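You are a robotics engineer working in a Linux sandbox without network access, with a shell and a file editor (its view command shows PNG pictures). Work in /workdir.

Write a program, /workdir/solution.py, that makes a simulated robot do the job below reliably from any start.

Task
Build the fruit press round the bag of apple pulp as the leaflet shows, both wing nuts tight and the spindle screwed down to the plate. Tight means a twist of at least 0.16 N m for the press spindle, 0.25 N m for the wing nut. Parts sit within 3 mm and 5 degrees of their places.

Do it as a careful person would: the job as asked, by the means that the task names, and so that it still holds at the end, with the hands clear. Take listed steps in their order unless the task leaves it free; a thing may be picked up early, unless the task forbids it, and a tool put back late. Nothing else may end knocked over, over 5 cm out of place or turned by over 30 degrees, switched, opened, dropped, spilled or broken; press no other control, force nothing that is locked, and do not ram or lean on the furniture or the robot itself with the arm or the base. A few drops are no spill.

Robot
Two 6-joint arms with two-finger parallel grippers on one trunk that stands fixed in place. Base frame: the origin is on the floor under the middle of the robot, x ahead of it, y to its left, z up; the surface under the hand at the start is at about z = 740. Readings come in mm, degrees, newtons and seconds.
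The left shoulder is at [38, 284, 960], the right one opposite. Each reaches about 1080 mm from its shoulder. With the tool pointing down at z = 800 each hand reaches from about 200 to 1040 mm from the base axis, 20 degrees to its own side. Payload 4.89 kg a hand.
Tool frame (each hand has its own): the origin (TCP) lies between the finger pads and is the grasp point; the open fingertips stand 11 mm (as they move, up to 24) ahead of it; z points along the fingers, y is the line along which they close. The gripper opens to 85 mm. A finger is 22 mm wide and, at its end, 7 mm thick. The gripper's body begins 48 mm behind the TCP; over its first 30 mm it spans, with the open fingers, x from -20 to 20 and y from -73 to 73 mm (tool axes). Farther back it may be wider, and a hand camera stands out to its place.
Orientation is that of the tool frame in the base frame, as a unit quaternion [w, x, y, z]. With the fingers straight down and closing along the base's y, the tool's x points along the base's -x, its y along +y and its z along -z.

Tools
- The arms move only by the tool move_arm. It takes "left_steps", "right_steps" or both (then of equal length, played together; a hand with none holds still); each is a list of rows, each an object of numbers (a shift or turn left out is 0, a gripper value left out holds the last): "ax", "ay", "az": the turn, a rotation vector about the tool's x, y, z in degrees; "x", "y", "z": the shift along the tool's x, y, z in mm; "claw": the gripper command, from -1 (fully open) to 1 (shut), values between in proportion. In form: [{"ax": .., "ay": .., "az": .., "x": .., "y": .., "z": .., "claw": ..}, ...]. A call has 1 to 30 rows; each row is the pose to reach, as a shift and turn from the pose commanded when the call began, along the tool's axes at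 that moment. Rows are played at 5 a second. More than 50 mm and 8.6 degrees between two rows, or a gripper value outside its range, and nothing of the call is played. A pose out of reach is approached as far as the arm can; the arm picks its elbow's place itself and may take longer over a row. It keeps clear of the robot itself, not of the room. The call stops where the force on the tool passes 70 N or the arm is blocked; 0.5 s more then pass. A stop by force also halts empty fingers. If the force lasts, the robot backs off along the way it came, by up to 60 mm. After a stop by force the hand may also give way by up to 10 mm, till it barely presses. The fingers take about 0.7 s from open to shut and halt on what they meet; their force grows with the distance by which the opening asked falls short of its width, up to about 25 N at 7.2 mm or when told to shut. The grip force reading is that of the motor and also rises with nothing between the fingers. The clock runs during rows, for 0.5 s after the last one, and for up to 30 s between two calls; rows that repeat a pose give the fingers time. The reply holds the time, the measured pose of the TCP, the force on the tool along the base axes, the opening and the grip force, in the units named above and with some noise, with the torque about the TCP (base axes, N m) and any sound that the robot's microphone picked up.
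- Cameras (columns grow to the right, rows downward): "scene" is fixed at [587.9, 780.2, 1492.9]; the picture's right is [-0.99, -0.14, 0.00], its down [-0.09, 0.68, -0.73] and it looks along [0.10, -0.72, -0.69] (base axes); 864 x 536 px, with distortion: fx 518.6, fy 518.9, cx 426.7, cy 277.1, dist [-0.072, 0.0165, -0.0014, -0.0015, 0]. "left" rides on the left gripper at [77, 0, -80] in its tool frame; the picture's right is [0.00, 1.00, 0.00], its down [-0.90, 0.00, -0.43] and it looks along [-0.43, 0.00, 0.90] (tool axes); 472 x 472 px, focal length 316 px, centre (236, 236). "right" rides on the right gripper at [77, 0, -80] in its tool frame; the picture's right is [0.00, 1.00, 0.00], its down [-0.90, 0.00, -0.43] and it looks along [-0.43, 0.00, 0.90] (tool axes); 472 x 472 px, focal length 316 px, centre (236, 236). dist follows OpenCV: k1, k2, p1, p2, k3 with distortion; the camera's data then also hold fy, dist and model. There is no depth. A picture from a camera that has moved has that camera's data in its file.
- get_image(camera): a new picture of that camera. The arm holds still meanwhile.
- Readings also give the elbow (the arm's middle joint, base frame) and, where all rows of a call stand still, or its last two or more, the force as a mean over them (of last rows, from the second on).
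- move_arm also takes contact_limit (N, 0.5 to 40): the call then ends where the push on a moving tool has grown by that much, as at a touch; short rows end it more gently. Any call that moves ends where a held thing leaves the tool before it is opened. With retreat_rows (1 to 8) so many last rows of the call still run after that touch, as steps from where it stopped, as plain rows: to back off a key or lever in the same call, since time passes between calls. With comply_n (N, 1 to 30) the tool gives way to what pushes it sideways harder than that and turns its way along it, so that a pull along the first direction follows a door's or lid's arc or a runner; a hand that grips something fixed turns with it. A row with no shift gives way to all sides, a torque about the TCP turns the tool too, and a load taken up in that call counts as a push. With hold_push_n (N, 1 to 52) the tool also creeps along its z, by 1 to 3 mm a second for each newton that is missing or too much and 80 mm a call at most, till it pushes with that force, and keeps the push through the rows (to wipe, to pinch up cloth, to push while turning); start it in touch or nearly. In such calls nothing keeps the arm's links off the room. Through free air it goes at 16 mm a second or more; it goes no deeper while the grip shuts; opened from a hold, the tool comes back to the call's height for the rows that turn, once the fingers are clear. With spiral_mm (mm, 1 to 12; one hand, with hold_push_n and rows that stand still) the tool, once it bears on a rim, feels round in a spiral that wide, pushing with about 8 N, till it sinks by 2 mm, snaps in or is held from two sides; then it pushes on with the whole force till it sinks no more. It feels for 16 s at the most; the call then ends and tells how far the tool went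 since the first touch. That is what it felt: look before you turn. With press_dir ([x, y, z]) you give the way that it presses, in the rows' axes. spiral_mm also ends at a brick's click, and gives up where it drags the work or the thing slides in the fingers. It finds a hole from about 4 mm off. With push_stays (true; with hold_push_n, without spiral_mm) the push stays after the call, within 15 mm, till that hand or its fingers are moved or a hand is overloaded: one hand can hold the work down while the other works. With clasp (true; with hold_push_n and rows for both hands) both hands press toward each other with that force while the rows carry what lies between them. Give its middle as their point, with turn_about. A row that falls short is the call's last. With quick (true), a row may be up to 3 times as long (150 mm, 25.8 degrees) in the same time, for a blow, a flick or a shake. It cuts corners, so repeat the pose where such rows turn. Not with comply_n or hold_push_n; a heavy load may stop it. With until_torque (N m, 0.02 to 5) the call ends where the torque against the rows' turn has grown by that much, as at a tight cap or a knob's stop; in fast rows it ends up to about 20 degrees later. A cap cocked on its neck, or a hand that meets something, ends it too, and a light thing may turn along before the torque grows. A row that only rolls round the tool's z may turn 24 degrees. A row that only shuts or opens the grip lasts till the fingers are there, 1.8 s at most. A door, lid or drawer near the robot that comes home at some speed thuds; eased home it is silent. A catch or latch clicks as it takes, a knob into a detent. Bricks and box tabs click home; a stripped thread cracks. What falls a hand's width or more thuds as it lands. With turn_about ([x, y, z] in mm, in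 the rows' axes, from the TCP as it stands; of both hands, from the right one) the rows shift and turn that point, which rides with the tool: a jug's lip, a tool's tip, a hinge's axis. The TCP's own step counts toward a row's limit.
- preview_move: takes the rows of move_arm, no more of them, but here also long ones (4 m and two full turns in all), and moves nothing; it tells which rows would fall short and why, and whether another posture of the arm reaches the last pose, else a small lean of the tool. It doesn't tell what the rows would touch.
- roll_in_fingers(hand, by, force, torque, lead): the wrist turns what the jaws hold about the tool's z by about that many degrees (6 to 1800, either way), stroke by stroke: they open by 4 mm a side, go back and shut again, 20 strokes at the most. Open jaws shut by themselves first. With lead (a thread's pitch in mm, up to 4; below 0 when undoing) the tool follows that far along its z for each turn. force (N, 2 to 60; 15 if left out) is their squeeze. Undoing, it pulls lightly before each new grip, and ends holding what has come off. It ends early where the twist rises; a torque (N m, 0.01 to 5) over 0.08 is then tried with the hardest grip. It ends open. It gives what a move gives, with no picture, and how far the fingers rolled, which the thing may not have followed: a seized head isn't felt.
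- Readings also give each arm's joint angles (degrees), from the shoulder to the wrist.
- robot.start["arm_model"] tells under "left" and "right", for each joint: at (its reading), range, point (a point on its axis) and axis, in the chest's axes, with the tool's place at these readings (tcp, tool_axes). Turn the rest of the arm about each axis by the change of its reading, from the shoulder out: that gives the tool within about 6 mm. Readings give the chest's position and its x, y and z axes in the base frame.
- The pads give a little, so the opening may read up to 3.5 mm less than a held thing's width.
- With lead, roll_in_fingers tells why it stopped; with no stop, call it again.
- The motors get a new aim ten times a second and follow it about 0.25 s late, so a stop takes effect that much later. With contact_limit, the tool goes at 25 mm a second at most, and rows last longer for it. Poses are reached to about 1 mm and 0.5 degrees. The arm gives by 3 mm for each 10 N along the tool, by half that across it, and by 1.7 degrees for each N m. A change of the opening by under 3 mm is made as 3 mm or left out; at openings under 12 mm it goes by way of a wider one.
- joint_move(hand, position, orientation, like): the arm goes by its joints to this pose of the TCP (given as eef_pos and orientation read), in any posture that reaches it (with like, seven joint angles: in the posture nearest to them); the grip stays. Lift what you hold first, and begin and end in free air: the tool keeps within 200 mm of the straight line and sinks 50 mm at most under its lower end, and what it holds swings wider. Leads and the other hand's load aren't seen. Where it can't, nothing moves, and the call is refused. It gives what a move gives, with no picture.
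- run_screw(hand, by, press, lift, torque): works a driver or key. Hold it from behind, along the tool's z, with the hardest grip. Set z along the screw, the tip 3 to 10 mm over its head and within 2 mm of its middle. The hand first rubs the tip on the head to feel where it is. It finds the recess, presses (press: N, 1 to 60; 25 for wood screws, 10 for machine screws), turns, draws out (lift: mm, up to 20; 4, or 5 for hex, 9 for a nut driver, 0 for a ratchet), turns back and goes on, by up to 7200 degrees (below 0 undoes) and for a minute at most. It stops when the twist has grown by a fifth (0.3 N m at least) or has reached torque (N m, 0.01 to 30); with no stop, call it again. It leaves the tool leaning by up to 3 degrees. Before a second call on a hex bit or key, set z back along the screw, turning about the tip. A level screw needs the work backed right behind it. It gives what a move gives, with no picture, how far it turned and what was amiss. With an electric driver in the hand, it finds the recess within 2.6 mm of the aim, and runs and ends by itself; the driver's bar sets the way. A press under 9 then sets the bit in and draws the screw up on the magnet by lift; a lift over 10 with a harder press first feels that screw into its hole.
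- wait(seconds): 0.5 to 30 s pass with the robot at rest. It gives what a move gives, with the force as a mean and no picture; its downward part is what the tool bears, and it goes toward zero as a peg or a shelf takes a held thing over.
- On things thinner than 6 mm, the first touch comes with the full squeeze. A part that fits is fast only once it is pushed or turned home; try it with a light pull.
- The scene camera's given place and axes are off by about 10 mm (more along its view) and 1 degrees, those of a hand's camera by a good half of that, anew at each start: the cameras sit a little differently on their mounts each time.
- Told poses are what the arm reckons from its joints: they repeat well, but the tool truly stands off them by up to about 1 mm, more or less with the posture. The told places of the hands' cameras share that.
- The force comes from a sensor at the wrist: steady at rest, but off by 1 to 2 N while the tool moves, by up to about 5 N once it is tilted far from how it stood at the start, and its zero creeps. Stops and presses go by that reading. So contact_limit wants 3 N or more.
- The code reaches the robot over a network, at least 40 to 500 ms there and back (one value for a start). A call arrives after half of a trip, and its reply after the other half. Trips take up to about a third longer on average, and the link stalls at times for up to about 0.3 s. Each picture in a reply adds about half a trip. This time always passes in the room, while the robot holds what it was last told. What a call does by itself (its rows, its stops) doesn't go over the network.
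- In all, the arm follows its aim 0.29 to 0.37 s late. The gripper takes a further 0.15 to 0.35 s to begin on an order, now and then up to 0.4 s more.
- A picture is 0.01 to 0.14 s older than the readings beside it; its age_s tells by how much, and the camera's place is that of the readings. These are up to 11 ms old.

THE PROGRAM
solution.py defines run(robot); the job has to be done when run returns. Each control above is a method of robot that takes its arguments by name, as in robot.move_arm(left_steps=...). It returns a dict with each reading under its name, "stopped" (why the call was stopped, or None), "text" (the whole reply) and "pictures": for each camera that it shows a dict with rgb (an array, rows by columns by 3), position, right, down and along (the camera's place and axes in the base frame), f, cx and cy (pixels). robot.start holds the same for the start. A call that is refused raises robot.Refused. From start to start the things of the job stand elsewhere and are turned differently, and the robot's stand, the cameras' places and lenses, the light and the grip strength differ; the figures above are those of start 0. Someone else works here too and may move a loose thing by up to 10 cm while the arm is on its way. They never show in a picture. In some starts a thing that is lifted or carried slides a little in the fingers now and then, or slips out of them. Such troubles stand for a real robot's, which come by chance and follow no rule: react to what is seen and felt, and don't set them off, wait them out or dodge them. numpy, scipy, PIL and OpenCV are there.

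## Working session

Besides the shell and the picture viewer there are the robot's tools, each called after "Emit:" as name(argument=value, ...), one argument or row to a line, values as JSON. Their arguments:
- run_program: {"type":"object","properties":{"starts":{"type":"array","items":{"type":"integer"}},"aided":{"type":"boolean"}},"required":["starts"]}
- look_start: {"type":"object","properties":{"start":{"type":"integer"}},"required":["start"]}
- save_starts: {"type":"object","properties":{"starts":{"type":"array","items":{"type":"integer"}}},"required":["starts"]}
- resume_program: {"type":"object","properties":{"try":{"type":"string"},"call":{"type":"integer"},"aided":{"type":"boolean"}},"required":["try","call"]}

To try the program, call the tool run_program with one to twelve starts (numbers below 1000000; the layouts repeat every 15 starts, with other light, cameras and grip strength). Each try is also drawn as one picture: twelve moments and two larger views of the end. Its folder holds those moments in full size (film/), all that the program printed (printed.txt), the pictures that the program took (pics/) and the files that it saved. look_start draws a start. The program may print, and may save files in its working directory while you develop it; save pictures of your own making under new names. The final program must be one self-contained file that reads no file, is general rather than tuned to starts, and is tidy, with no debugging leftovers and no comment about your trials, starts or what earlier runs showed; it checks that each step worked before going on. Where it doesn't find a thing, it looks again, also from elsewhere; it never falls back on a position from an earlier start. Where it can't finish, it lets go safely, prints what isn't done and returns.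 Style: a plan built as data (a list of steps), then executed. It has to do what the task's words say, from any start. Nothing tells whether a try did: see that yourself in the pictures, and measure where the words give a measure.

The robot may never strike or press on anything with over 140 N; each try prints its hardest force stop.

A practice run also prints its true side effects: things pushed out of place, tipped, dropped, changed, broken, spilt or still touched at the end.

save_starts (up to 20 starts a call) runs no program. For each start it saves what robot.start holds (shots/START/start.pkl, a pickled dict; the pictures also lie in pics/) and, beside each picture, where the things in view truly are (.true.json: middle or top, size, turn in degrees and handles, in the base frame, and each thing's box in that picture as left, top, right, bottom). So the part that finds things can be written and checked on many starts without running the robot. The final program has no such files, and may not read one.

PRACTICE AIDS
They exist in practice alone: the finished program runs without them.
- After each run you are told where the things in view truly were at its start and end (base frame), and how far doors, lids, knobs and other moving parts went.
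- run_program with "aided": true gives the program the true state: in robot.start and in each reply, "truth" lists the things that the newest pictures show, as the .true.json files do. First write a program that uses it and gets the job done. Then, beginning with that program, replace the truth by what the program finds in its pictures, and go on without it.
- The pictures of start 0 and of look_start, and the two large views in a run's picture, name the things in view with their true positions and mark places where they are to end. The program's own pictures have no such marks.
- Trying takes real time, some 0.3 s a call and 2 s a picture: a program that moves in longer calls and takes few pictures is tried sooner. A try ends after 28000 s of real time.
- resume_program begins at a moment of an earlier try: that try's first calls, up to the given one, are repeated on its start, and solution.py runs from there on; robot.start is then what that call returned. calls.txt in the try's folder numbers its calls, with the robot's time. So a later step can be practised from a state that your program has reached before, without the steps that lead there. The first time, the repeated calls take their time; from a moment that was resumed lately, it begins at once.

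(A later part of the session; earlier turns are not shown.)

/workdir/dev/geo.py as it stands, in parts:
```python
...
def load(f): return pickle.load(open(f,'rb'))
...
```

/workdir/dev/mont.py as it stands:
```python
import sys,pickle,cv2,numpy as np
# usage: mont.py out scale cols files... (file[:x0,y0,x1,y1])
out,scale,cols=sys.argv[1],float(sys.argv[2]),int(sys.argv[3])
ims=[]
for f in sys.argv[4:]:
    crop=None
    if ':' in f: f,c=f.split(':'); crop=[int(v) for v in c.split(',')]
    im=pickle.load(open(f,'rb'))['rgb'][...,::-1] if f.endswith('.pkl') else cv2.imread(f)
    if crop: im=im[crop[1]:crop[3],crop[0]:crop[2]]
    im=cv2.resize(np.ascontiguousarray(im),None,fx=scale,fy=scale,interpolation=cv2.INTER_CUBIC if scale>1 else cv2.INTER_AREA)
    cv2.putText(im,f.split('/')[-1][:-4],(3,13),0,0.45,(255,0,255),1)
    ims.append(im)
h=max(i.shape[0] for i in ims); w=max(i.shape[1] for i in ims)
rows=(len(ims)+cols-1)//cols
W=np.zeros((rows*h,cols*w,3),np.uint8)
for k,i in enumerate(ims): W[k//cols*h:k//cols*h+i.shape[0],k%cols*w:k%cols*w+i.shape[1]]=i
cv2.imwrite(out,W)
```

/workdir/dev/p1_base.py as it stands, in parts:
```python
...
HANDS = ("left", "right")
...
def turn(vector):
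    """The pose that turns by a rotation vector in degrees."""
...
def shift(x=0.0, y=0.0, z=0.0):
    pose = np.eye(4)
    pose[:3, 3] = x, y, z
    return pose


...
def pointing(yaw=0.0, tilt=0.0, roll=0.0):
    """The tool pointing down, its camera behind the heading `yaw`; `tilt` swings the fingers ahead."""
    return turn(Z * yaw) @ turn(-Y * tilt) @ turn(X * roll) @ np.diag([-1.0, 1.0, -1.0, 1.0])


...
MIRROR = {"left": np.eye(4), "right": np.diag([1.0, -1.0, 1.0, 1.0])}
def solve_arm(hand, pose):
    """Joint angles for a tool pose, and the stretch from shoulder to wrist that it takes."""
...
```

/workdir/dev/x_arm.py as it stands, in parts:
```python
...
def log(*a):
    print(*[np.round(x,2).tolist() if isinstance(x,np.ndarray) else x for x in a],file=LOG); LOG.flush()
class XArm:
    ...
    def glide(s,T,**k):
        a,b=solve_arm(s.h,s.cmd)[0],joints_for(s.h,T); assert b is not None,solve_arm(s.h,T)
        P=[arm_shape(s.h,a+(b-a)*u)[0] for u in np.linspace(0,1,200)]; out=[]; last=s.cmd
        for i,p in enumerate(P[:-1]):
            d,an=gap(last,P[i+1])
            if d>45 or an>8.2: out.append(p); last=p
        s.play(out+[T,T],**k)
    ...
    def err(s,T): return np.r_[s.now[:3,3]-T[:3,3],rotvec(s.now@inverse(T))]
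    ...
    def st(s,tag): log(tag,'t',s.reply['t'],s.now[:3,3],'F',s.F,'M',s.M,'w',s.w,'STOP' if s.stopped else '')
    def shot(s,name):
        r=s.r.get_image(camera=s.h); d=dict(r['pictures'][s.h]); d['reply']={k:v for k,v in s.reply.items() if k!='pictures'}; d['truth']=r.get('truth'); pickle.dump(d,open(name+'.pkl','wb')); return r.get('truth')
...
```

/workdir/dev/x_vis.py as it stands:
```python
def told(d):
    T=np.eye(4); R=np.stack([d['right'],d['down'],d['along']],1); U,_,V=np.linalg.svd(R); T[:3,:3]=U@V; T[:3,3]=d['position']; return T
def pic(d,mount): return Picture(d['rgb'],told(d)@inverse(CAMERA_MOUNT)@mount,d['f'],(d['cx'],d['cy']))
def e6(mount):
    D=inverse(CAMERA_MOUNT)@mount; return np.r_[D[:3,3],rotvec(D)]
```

View /tmp/a.png

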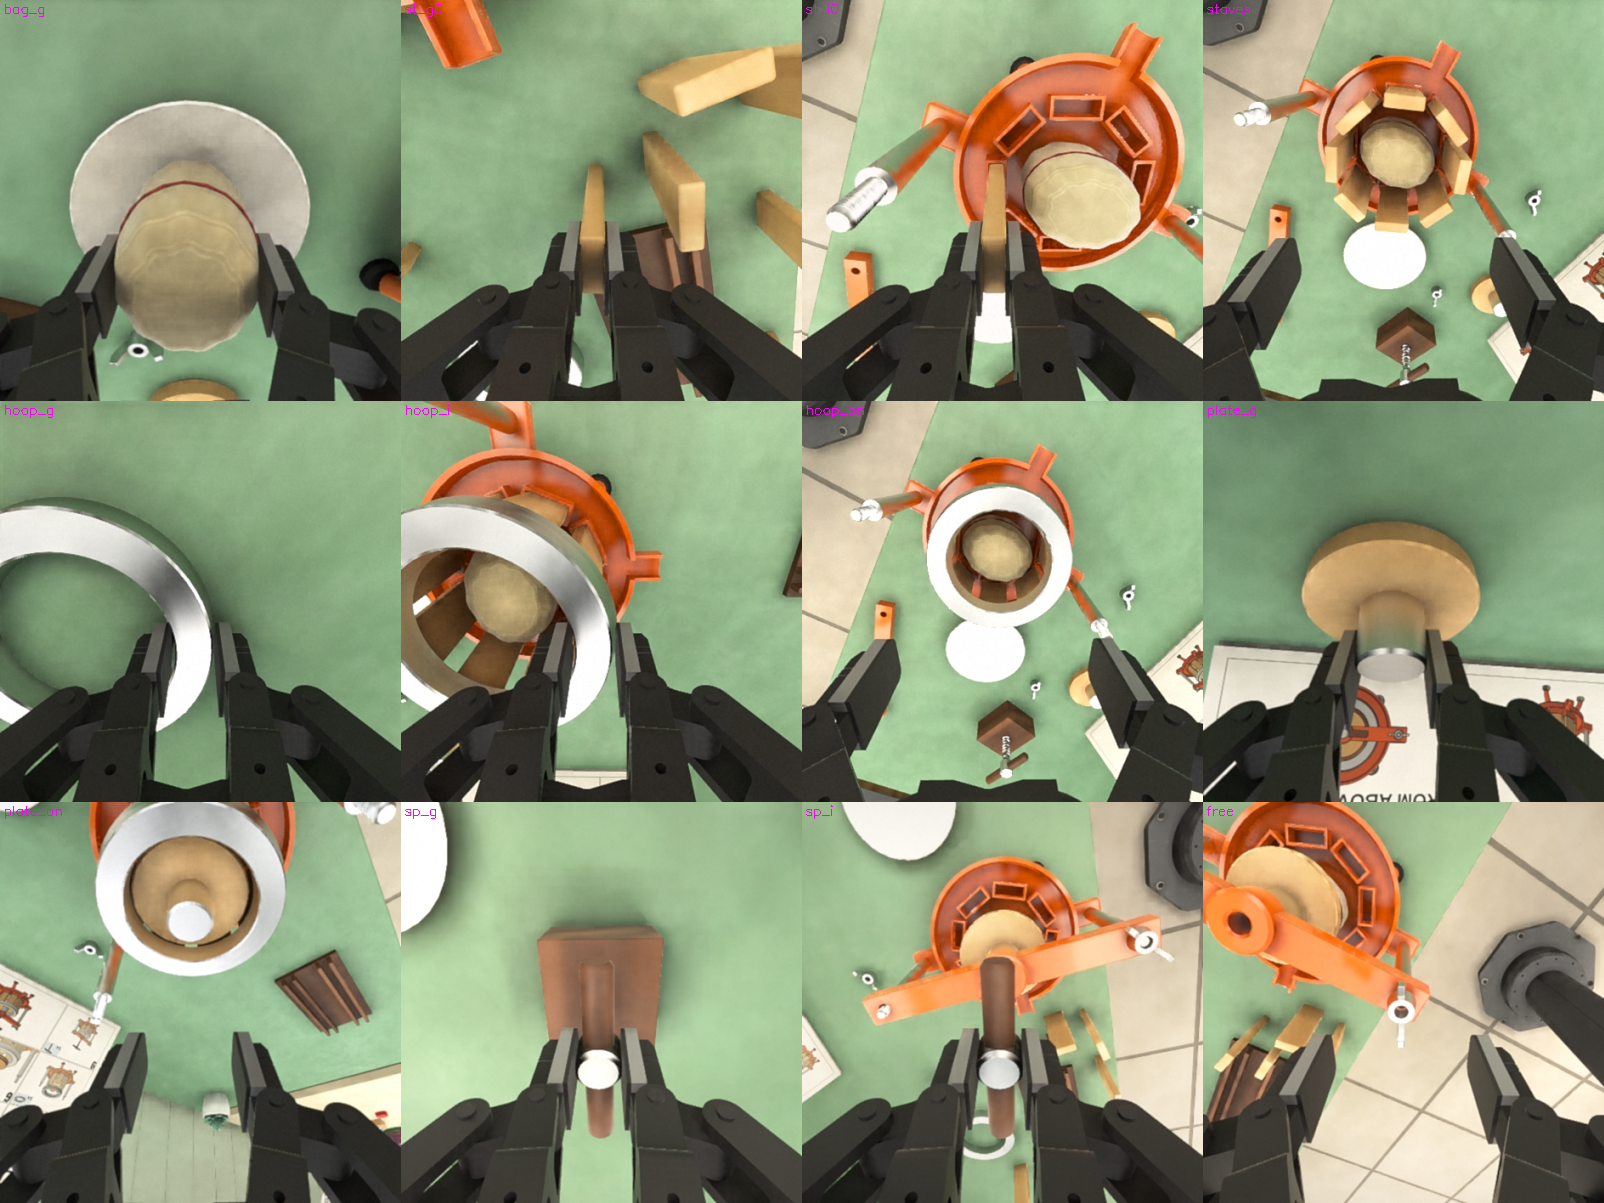

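```bash
cd /workdir; cat > dev/e12.py <<'EOF'
def survey_poses(hand):
    poses=[]
    for radius,yaw,tilt,ys in ((0,0,5,(690,470,250,30)),(790,75,0,(60,260,480,700)),(885,150,12,(700,480,260,60))):
        for y in ys:
            x=60+np.sqrt(radius**2-(y-420)**2) if radius else 660
            sw=np.degrees(np.arctan2(y-420,x-60)) if radius else 0
            P=shift(x,y,1060)@turn(Z*sw)@turn(-Y*tilt)@pointing(yaw)
            poses.append(MIRROR[hand]@P@MIRROR[hand])
    return poses
def run(robot):
    A={h:XArm(robot,h) for h in HANDS}
    park={h:MIRROR[h]@shift(520,560,1080)@pointing(0)@MIRROR[h] for h in HANDS}
    A['right'].glide(park['right'])
    for h in HANDS:
        for i,P in enumerate(survey_poses(h)):
            A[h].glide(P); A[h].st(f'{h}{i}'); log(A[h].err(P)); A[h].shot(f'{h}{i:02d}')
        if h=='left': A[h].glide(park[h])
    pickle.dump(robot.start,open('start.pkl','wb'))
EOF
cat dev/p1_base.py dev/p2_edges.py dev/x_vis.py dev/x_arm.py dev/e12.py > solution.py; python3 -c "
from solution import *
for P in survey_poses('left'): print(np.round(P[:3,3]),np.round(solve_arm('left',P)[0]),round(solve_arm('left',P)[1]))
import pickle
for s in range(15):
    d=pickle.load(open(f'shots/{s}/start.pkl','rb')); print(s,d['left_eef_pos'],d['right_eef_pos'],d['chest position'])
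"; rm -f log.txt
```

```text
[ 660.  690. 1060.] [-37.  19.  81. 104.  87. -37.] 622
[ 660.  470. 1060.] [-18.  11.  91. 107.  88. -18.] 572
[ 660.  250. 1060.] [  4.  14.  87. 107.  90.   4.] 591
[ 660.   30. 1060.] [ 23.  27.  69. 101.  92.  23.] 673
[ 763.   60. 1060.] [17. 43. 43. 86. 90. 65.] 760
[ 834.  260. 1060.] [ 2. 43. 43. 86. 90. 65.] 760
[ 848.  480. 1060.] [-14.  43.  43.  86.  90.  65.] 760
[ 799.  700. 1060.] [-31.  43.  43.  86.  90.  65.] 760
[ 900.  700. 1060.] [-28.  53.  29.  93.  88. 141.] 792
[ 943.  480. 1060.] [-13.  53.  29.  93.  88. 141.] 792
[ 930.  260. 1060.] [  1.  53.  29.  93.  88. 141.] 792
[ 868.   60. 1060.] [ 15.  53.  29.  93.  88. 141.] 792
0 [519.1, 211.9, 1086.8] [639.8, -332.5, 1103.8] [0.1, -0.0, 960.0]
1 [517.2, 215.5, 1041.5] [674.4, -290.3, 1026.7] [-0.0, 0.1, 959.9]
2 [651.9, 265.1, 1104.7] [524.4, -196.4, 1108.8] [0.0, -0.2, 960.0]
3 [595.3, 291.7, 1027.8] [541.7, -143.8, 1036.1] [-0.2, -0.0, 960.0]
4 [556.6, 252.0, 1092.7] [574.4, -208.0, 1085.1] [-0.2, -0.0, 960.0]
5 [604.9, 219.0, 1100.5] [541.4, -248.5, 1046.7] [0.1, 0.1, 960.0]
6 [543.8, 135.6, 1077.0] [511.2, -230.0, 1054.0] [0.1, 0.1, 959.9]
7 [659.1, 309.2, 1034.0] [619.7, -336.7, 1076.7] [-0.0, -0.0, 959.9]
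8 [550.8, 104.1, 1070.5] [663.4, -447.8, 1062.2] [0.1, -0.1, 960.1]
9 [504.5, 312.3, 1049.0] [547.9, -117.1, 1091.1] [-0.1, 0.0, 959.8]
10 [562.2, 254.3, 1043.6] [533.9, -170.9, 1076.2] [-0.1, 0.1, 959.9]
11 [636.1, 494.4, 1130.0] [619.4, -137.7, 1071.9] [0.0, 0.1, 959.9]
12 [588.7, 307.6, 1042.4] [524.9, -194.7, 1119.7] [0.1, 0.1, 960.0]
13 [666.0, 188.1, 1030.8] [620.5, -418.8, 1086.2] [-0.0, -0.0, 959.9]
14 [601.5, 323.9, 1075.7] [515.8, -218.8, 1064.4] [0.1, -0.1, 959.9]
```

Emit:
run_program(
  starts=[0,1,2,3,4,5,6,7],
  aided=true,
)

```text
start 0: the program ran to its end; ended at 73 s after 50 calls; force stops 0; side effects: none; picture: runs/019_start0/film.png
truly, at the start (base frame, mm): press pan middle [783.0, 2.0, 834.0], turned -178.0 degrees; stave middle [831.0, 481.0, 786.0], turned 10.0 degrees; stave middle [647.0, 142.0, 786.0], turned -74.0 degrees; stave middle [641.0, 382.0, 786.0], turned 175.0 degrees; stave middle [751.0, 185.0, 786.0], turned -105.0 degrees; stave middle [635.0, 237.0, 786.0], turned 90.0 degrees; stave middle [709.0, 173.0, 786.0], turned 84.0 degrees; stave middle [694.0, 128.0, 786.0], turned 7.0 degrees; stave middle [915.0, 207.0, 786.0], turned 39.0 degrees; muslin pulp bag middle [807.0, -190.0, 778.0], turned 6.0 degrees; steel hoop middle [879.0, 360.0, 748.0], turned -180.0 degrees; pressing plate middle [1007.0, -170.0, 762.0], turned -87.0 degrees; cross beam middle [673.0, -303.0, 751.0], turned 106.0 degrees; wing nut middle [920.0, -219.0, 750.0], turned -73.0 degrees; wing nut middle [942.0, -5.0, 750.0], turned 121.0 degrees; press spindle middle [921.0, -323.0, 794.0], turned -105.0 degrees
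truly, at the end (base frame, mm): press pan middle [783.0, 2.0, 834.0], turned -178.0 degrees; stave middle [831.0, 481.0, 786.0], turned 10.0 degrees; stave middle [647.0, 142.0, 786.0], turned -74.0 degrees; stave middle [641.0, 382.0, 786.0], turned 175.0 degrees; stave middle [751.0, 185.0, 786.0], turned -105.0 degrees; stave middle [635.0, 237.0, 786.0], turned 90.0 degrees; stave middle [709.0, 173.0, 786.0], turned 84.0 degrees; stave middle [694.0, 128.0, 786.0], turned 7.0 degrees; stave middle [915.0, 207.0, 786.0], turned 39.0 degrees; muslin pulp bag middle [807.0, -190.0, 778.0], turned 6.0 degrees; steel hoop middle [879.0, 360.0, 748.0], turned -180.0 degrees; pressing plate middle [1007.0, -170.0, 762.0], turned -87.0 degrees; cross beam middle [673.0, -303.0, 751.0], turned 106.0 degrees; wing nut middle [920.0, -219.0, 750.0], turned -73.0 degrees; wing nut middle [942.0, -5.0, 750.0], turned 121.0 degrees; press spindle middle [921.0, -323.0, 794.0], turned -105.0 degrees

start 1: the program ran to its end; ended at 81 s after 50 calls; force stops 0; side effects: none; picture: runs/019_start1/film.png
truly, at the start (base frame, mm): press pan middle [849.0, 59.0, 834.0], turned -60.0 degrees; stave middle [820.0, 321.0, 786.0], turned -35.0 degrees; stave middle [831.0, 251.0, 745.0], turned -100.0 degrees; stave middle [640.0, 340.0, 786.0], turned 24.0 degrees; stave middle [776.0, 466.0, 786.0], turned 17.0 degrees; stave middle [680.0, 181.0, 786.0], turned -115.0 degrees; stave middle [948.0, 280.0, 786.0], turned 140.0 degrees; stave middle [714.0, 495.0, 786.0], turned -151.0 degrees; stave middle [833.0, 370.0, 786.0], turned 35.0 degrees; muslin pulp bag middle [781.0, -185.0, 778.0], turned -9.0 degrees; steel hoop middle [977.0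, 418.0, 748.0], turned -39.0 degrees; pressing plate middle [958.0, -160.0, 762.0], turned -80.0 degrees; cross beam middle [648.0, -142.0, 751.0], turned 77.0 degrees; wing nut middle [732.0, -391.0, 750.0], turned 5.0 degrees; wing nut middle [914.0, -293.0, 750.0], turned 81.0 degrees; press spindle middle [985.0, -351.0, 794.0], turned -79.0 degrees
truly, at the end (base frame, mm): press pan middle [849.0, 59.0, 834.0], turned -60.0 degrees; stave middle [820.0, 321.0, 786.0], turned -35.0 degrees; stave middle [831.0, 251.0, 745.0], turned -100.0 degrees; stave middle [640.0, 340.0, 786.0], turned 24.0 degrees; stave middle [776.0, 466.0, 786.0], turned 17.0 degrees; stave middle [680.0, 181.0, 786.0], turned -115.0 degrees; stave middle [948.0, 280.0, 786.0], turned 140.0 degrees; stave middle [714.0, 495.0, 786.0], turned -151.0 degrees; stave middle [833.0, 370.0, 786.0], turned 35.0 degrees; muslin pulp bag middle [781.0, -185.0, 778.0], turned -9.0 degrees; steel hoop middle [977.0, 418.0, 748.0], turned -39.0 degrees; pressing plate middle [958.0, -160.0, 762.0], turned -80.0 degrees; cross beam middle [648.0, -142.0, 751.0], turned 77.0 degrees; wing nut middle [732.0, -391.0, 750.0], turned 5.0 degrees; wing nut middle [914.0, -293.0, 750.0], turned 81.0 degrees; press spindle middle [985.0, -351.0, 794.0], turned -79.0 degrees

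start 2: the program ran to its end; ended at 70 s after 50 calls; force stops 0; side effects: none; picture: runs/019_start2/film.png
truly, at the start (base frame, mm): press pan middle [866.0, 133.0, 834.0], turned -27.0 degrees; stave middle [810.0, 460.0, 750.0], turned -114.0 degrees; stave middle [636.0, 37.0, 786.0], turned -46.0 degrees; stave middle [903.0, 309.0, 786.0], turned -101.0 degrees; stave middle [970.0, 307.0, 786.0], turned 146.0 degrees; stave middle [883.0, 457.0, 745.0], turned -116.0 degrees; stave middle [793.0, 355.0, 786.0], turned 49.0 degrees; stave middle [851.0, 392.0, 786.0], turned -138.0 degrees; stave middle [667.0, 125.0, 786.0], turned 165.0 degrees; muslin pulp bag middle [815.0, -96.0, 778.0], turned -2.0 degrees; steel hoop middle [993.0, 510.0, 748.0], turned 171.0 degrees; pressing plate middle [944.0, -83.0, 762.0], turned -89.0 degrees; cross beam middle [763.0, -336.0, 751.0], turned -145.0 degrees; wing nut middle [648.0, -143.0, 750.0], turned -123.0 degrees; wing nut middle [681.0, -65.0, 750.0], turned 28.0 degrees; press spindle middle [1048.0, -154.0, 794.0], turned -91.0 degrees
truly, at the end (base frame, mm): press pan middle [866.0, 133.0, 834.0], turned -27.0 degrees; stave middle [810.0, 460.0, 750.0], turned -114.0 degrees; stave middle [636.0, 37.0, 786.0], turned -46.0 degrees; stave middle [903.0, 309.0, 786.0], turned -101.0 degrees; stave middle [970.0, 307.0, 786.0], turned 146.0 degrees; stave middle [883.0, 457.0, 745.0], turned -116.0 degrees; stave middle [793.0, 355.0, 786.0], turned 49.0 degrees; stave middle [851.0, 392.0, 786.0], turned -138.0 degrees; stave middle [667.0, 125.0, 786.0], turned 165.0 degrees; muslin pulp bag middle [815.0, -96.0, 778.0], turned -2.0 degrees; steel hoop middle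 [993.0, 510.0, 748.0], turned 171.0 degrees; pressing plate middle [944.0, -83.0, 762.0], turned -89.0 degrees; cross beam middle [763.0, -336.0, 751.0], turned -145.0 degrees; wing nut middle [648.0, -143.0, 750.0], turned -123.0 degrees; wing nut middle [681.0, -65.0, 750.0], turned 28.0 degrees; press spindle middle [1048.0, -154.0, 794.0], turned -91.0 degrees

start 3: the program ran to its end; ended at 60 s after 50 calls; force stops 0; side effects: none; picture: runs/019_start3/film.png
truly, at the start (base frame, mm): press pan middle [776.0, 102.0, 834.0], turned -64.0 degrees; stave middle [811.0, 328.0, 786.0], turned -58.0 degrees; stave middle [639.0, 372.0, 786.0], turned -24.0 degrees; stave middle [828.0, 516.0, 786.0], turned 4.0 degrees; stave middle [819.0, 390.0, 786.0], turned 118.0 degrees; stave middle [891.0, 298.0, 786.0], turned -19.0 degrees; stave middle [643.0, 449.0, 786.0], turned -170.0 degrees; stave middle [667.0, 532.0, 786.0], turned -79.0 degrees; stave middle [951.0, 121.0, 786.0], turned 90.0 degrees; muslin pulp bag middle [808.0, -137.0, 778.0], turned -12.0 degrees; steel hoop middle [944.0, 454.0, 748.0], turned -16.0 degrees; pressing plate middle [1018.0, -172.0, 762.0], turned 10.0 degrees; cross beam middle [819.0, -382.0, 751.0], turned -96.0 degrees; wing nut middle [752.0, -296.0, 750.0], turned -96.0 degrees; wing nut middle [645.0, -253.0, 750.0], turned 112.0 degrees; press spindle middle [1009.0, -288.0, 794.0], turned -105.0 degrees
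truly, at the end (base frame, mm): press pan middle [776.0, 102.0, 834.0], turned -64.0 degrees; stave middle [811.0, 328.0, 786.0], turned -58.0 degrees; stave middle [639.0, 372.0, 786.0], turned -24.0 degrees; stave middle [828.0, 516.0, 786.0], turned 4.0 degrees; stave middle [819.0, 390.0, 786.0], turned 118.0 degrees; stave middle [891.0, 298.0, 786.0], turned -19.0 degrees; stave middle [643.0, 449.0, 786.0], turned -170.0 degrees; stave middle [667.0, 532.0, 786.0], turned -79.0 degrees; stave middle [951.0, 121.0, 786.0], turned 90.0 degrees; muslin pulp bag middle [808.0, -137.0, 778.0], turned -12.0 degrees; steel hoop middle [944.0, 454.0, 748.0], turned -16.0 degrees; pressing plate middle [1018.0, -172.0, 762.0], turned 10.0 degrees; cross beam middle [819.0, -382.0, 751.0], turned -96.0 degrees; wing nut middle [752.0, -296.0, 750.0], turned -96.0 degrees; wing nut middle [645.0, -253.0, 750.0], turned 112.0 degrees; press spindle middle [1009.0, -288.0, 794.0], turned -105.0 degrees

start 4: the program ran to its end; ended at 72 s after 50 calls; force stops 0; side effects: none; picture: runs/019_start4/film.png
truly, at the start (base frame, mm): press pan middle [901.0, 65.0, 834.0], turned 92.0 degrees; stave middle [783.0, 533.0, 786.0], turned 151.0 degrees; stave middle [931.0, 249.0, 786.0], turned -97.0 degrees; stave middle [707.0, 449.0, 786.0], turned -141.0 degrees; stave middle [764.0, -49.0, 786.0], turned -2.0 degrees; stave middle [647.0, 451.0, 786.0], turned 70.0 degrees; stave middle [653.0, 244.0, 745.0], turned -59.0 degrees; stave middle [763.0, 322.0, 794.0], turned 89.0 degrees; stave middle [645.0, 148.0, 786.0], turned -127.0 degrees; muslin pulp bag middle [822.0, -162.0, 778.0], turned 9.0 degrees; steel hoop middle [936.0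, 464.0, 748.0], turned 88.0 degrees; pressing plate middle [973.0, -224.0, 762.0], turned 25.0 degrees; cross beam middle [736.0, -400.0, 751.0], turned -73.0 degrees; wing nut middle [768.0, 83.0, 750.0], turned 76.0 degrees; wing nut middle [686.0, -14.0, 750.0], turned -107.0 degrees; press spindle middle [869.0, -374.0, 794.0], turned -80.0 degrees
truly, at the end (base frame, mm): press pan middle [901.0, 65.0, 834.0], turned 92.0 degrees; stave middle [783.0, 533.0, 786.0], turned 151.0 degrees; stave middle [931.0, 249.0, 786.0], turned -97.0 degrees; stave middle [707.0, 449.0, 786.0], turned -141.0 degrees; stave middle [764.0, -49.0, 786.0], turned -2.0 degrees; stave middle [647.0, 451.0, 786.0], turned 70.0 degrees; stave middle [653.0, 244.0, 745.0], turned -59.0 degrees; stave middle [763.0, 322.0, 794.0], turned 89.0 degrees; stave middle [645.0, 148.0, 786.0], turned -127.0 degrees; muslin pulp bag middle [822.0, -162.0, 778.0], turned 9.0 degrees; steel hoop middle [936.0, 464.0, 748.0], turned 88.0 degrees; pressing plate middle [973.0, -224.0, 762.0], turned 25.0 degrees; cross beam middle [736.0, -400.0, 751.0], turned -73.0 degrees; wing nut middle [768.0, 83.0, 750.0], turned 76.0 degrees; wing nut middle [686.0, -14.0, 750.0], turned -107.0 degrees; press spindle middle [869.0, -374.0, 794.0], turned -80.0 degrees

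start 5: the program ran to its end; ended at 65 s after 50 calls; force stops 0; side effects: none; picture: runs/019_start5/film.png
truly, at the start (base frame, mm): press pan middle [815.0, 38.0, 834.0], turned -87.0 degrees; stave middle [647.0, 485.0, 786.0], turned 0.0 degrees; stave middle [906.0, 353.0, 786.0], turned 69.0 degrees; stave middle [843.0, 238.0, 786.0], turned -174.0 degrees; stave middle [800.0, 339.0, 786.0], turned 67.0 degrees; stave middle [861.0, 366.0, 786.0], turned -105.0 degrees; stave middle [849.0, 303.0, 786.0], turned -36.0 degrees; stave middle [992.0, 37.0, 786.0], turned 81.0 degrees; stave middle [647.0, 298.0, 786.0], turned -111.0 degrees; muslin pulp bag middle [819.0, -182.0, 778.0], turned 0.0 degrees; steel hoop middle [947.0, 253.0, 748.0], turned 92.0 degrees; pressing plate middle [961.0, -178.0, 762.0], turned 97.0 degrees; cross beam middle [678.0, -299.0, 751.0], turned -88.0 degrees; wing nut middle [808.0, -294.0, 750.0], turned -121.0 degrees; wing nut middle [667.0, 25.0, 750.0], turned 67.0 degrees; press spindle middle [992.0, -284.0, 794.0], turned -91.0 degrees
truly, at the end (base frame, mm): press pan middle [815.0, 38.0, 834.0], turned -87.0 degrees; stave middle [647.0, 485.0, 786.0], turned 0.0 degrees; stave middle [906.0, 353.0, 786.0], turned 69.0 degrees; stave middle [843.0, 238.0, 786.0], turned -174.0 degrees; stave middle [800.0, 339.0, 786.0], turned 67.0 degrees; stave middle [861.0, 366.0, 786.0], turned -105.0 degrees; stave middle [849.0, 303.0, 786.0], turned -36.0 degrees; stave middle [992.0, 37.0, 786.0], turned 81.0 degrees; stave middle [647.0, 298.0, 786.0], turned -111.0 degrees; muslin pulp bag middle [819.0, -182.0, 778.0], turned 0.0 degrees; steel hoop middle [947.0, 253.0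, 748.0], turned 92.0 degrees; pressing plate middle [961.0, -178.0, 762.0], turned 97.0 degrees; cross beam middle [678.0, -299.0, 751.0], turned -88.0 degrees; wing nut middle [808.0, -294.0, 750.0], turned -121.0 degrees; wing nut middle [667.0, 25.0, 750.0], turned 67.0 degrees; press spindle middle [992.0, -284.0, 794.0], turned -91.0 degrees

start 6: the program ran to its end; ended at 61 s after 50 calls; force stops 0; side effects: none; picture: runs/019_start6/film.png
truly, at the start (base frame, mm): press pan middle [700.0, -23.0, 834.0], turned -77.0 degrees; stave middle [657.0, 476.0, 786.0], turned 173.0 degrees; stave middle [632.0, 214.0, 786.0], turned -98.0 degrees; stave middle [867.0, 22.0, 786.0], turned -114.0 degrees; stave middle [831.0, 198.0, 786.0], turned 49.0 degrees; stave middle [647.0, 335.0, 786.0], turned -102.0 degrees; stave middle [849.0, 396.0, 786.0], turned -78.0 degrees; stave middle [1014.0, 196.0, 786.0], turned 100.0 degrees; stave middle [892.0, 132.0, 786.0], turned -164.0 degrees; muslin pulp bag middle [780.0, -265.0, 778.0], turned -1.0 degrees; steel hoop middle [1010.0, 314.0, 748.0], turned 116.0 degrees; pressing plate middle [976.0, 34.0, 762.0], turned 18.0 degrees; cross beam middle [657.0, -340.0, 751.0], turned -87.0 degrees; wing nut middle [1057.0, -370.0, 750.0], turned -6.0 degrees; wing nut middle [782.0, -376.0, 750.0], turned 10.0 degrees; press spindle middle [901.0, -304.0, 794.0], turned -94.0 degrees
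truly, at the end (base frame, mm): press pan middle [700.0, -23.0, 834.0], turned -77.0 degrees; stave middle [657.0, 476.0, 786.0], turned 173.0 degrees; stave middle [632.0, 214.0, 786.0], turned -98.0 degrees; stave middle [867.0, 22.0, 786.0], turned -114.0 degrees; stave middle [831.0, 198.0, 786.0], turned 49.0 degrees; stave middle [647.0, 335.0, 786.0], turned -102.0 degrees; stave middle [849.0, 396.0, 786.0], turned -78.0 degrees; stave middle [1014.0, 196.0, 786.0], turned 100.0 degrees; stave middle [892.0, 132.0, 786.0], turned -164.0 degrees; muslin pulp bag middle [780.0, -265.0, 778.0], turned -1.0 degrees; steel hoop middle [1010.0, 314.0, 748.0], turned 116.0 degrees; pressing plate middle [976.0, 34.0, 762.0], turned 18.0 degrees; cross beam middle [657.0, -340.0, 751.0], turned -87.0 degrees; wing nut middle [1057.0, -370.0, 750.0], turned -6.0 degrees; wing nut middle [782.0, -376.0, 750.0], turned 10.0 degrees; press spindle middle [901.0, -304.0, 794.0], turned -94.0 degrees

start 7: the program ran to its end; ended at 67 s after 50 calls; force stops 0; side effects: none; picture: runs/019_start7/film.png
truly, at the start (base frame, mm): press pan middle [910.0, 67.0, 834.0], turned 106.0 degrees; stave middle [646.0, 264.0, 786.0], turned -140.0 degrees; stave middle [689.0, 80.0, 786.0], turned -77.0 degrees; stave middle [817.0, 250.0, 786.0], turned -65.0 degrees; stave middle [738.0, 54.0, 786.0], turned -110.0 degrees; stave middle [640.0, 186.0, 786.0], turned 131.0 degrees; stave middle [845.0, 434.0, 786.0], turned -64.0 degrees; stave middle [728.0, 164.0, 786.0], turned -93.0 degrees; stave middle [801.0, 345.0, 786.0], turned 150.0 degrees; muslin pulp bag middle [827.0, -189.0, 778.0], turned 9.0 degrees; steel hoop middle [964.0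, 319.0, 748.0], turned -2.0 degrees; pressing plate middle [1026.0, -265.0, 762.0], turned 150.0 degrees; cross beam middle [679.0, -328.0, 751.0], turned -94.0 degrees; wing nut middle [748.0, -67.0, 750.0], turned -115.0 degrees; wing nut middle [952.0, -145.0, 750.0], turned -46.0 degrees; press spindle middle [869.0, -341.0, 794.0], turned -74.0 degrees
truly, at the end (base frame, mm): press pan middle [910.0, 67.0, 834.0], turned 106.0 degrees; stave middle [646.0, 264.0, 786.0], turned -140.0 degrees; stave middle [689.0, 80.0, 786.0], turned -77.0 degrees; stave middle [817.0, 250.0, 786.0], turned -65.0 degrees; stave middle [738.0, 54.0, 786.0], turned -110.0 degrees; stave middle [640.0, 186.0, 786.0], turned 131.0 degrees; stave middle [845.0, 434.0, 786.0], turned -64.0 degrees; stave middle [728.0, 164.0, 786.0], turned -93.0 degrees; stave middle [801.0, 345.0, 786.0], turned 150.0 degrees; muslin pulp bag middle [827.0, -189.0, 778.0], turned 9.0 degrees; steel hoop middle [964.0, 319.0, 748.0], turned -2.0 degrees; pressing plate middle [1026.0, -265.0, 762.0], turned 150.0 degrees; cross beam middle [679.0, -328.0, 751.0], turned -94.0 degrees; wing nut middle [748.0, -67.0, 750.0], turned -115.0 degrees; wing nut middle [952.0, -145.0, 750.0], turned -46.0 degrees; press spindle middle [869.0, -341.0, 794.0], turned -74.0 degrees
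```

```bash
cd /workdir; ls -d runs/019* | head -20; ls runs/019_start2 runs/019_start2/pics | head -50 | tr '\n' ' '; python3 dev/mont.py /tmp/a.png 0.56 6 runs/019_start2/left*.pkl runs/019_start2/right*.pkl
```

```text
runs/019_start0
runs/019_start1
runs/019_start2
runs/019_start3
runs/019_start4
runs/019_start5
runs/019_start6
runs/019_start7
runs/019_start2: calls.txt film film.png left00.pkl left01.pkl left02.pkl left03.pkl left04.pkl left05.pkl left06.pkl left07.pkl left08.pkl left09.pkl left10.pkl left11.pkl log.txt pics printed.txt right00.pkl right01.pkl right02.pkl right03.pkl right04.pkl right05.pkl right06.pkl right07.pkl right08.pkl right09.pkl right10.pkl right11.pkl solution.py start.pkl  runs/019_start2/pics: 000_left.json 000_left.png 000_right.json 000_right.png 000_scene.json 000_scene.png 004_left.json 004_left.png 006_left.json 006_left.png 008_left.json 008_left.png 011_left.json 011_left.png 014_left.json 
```

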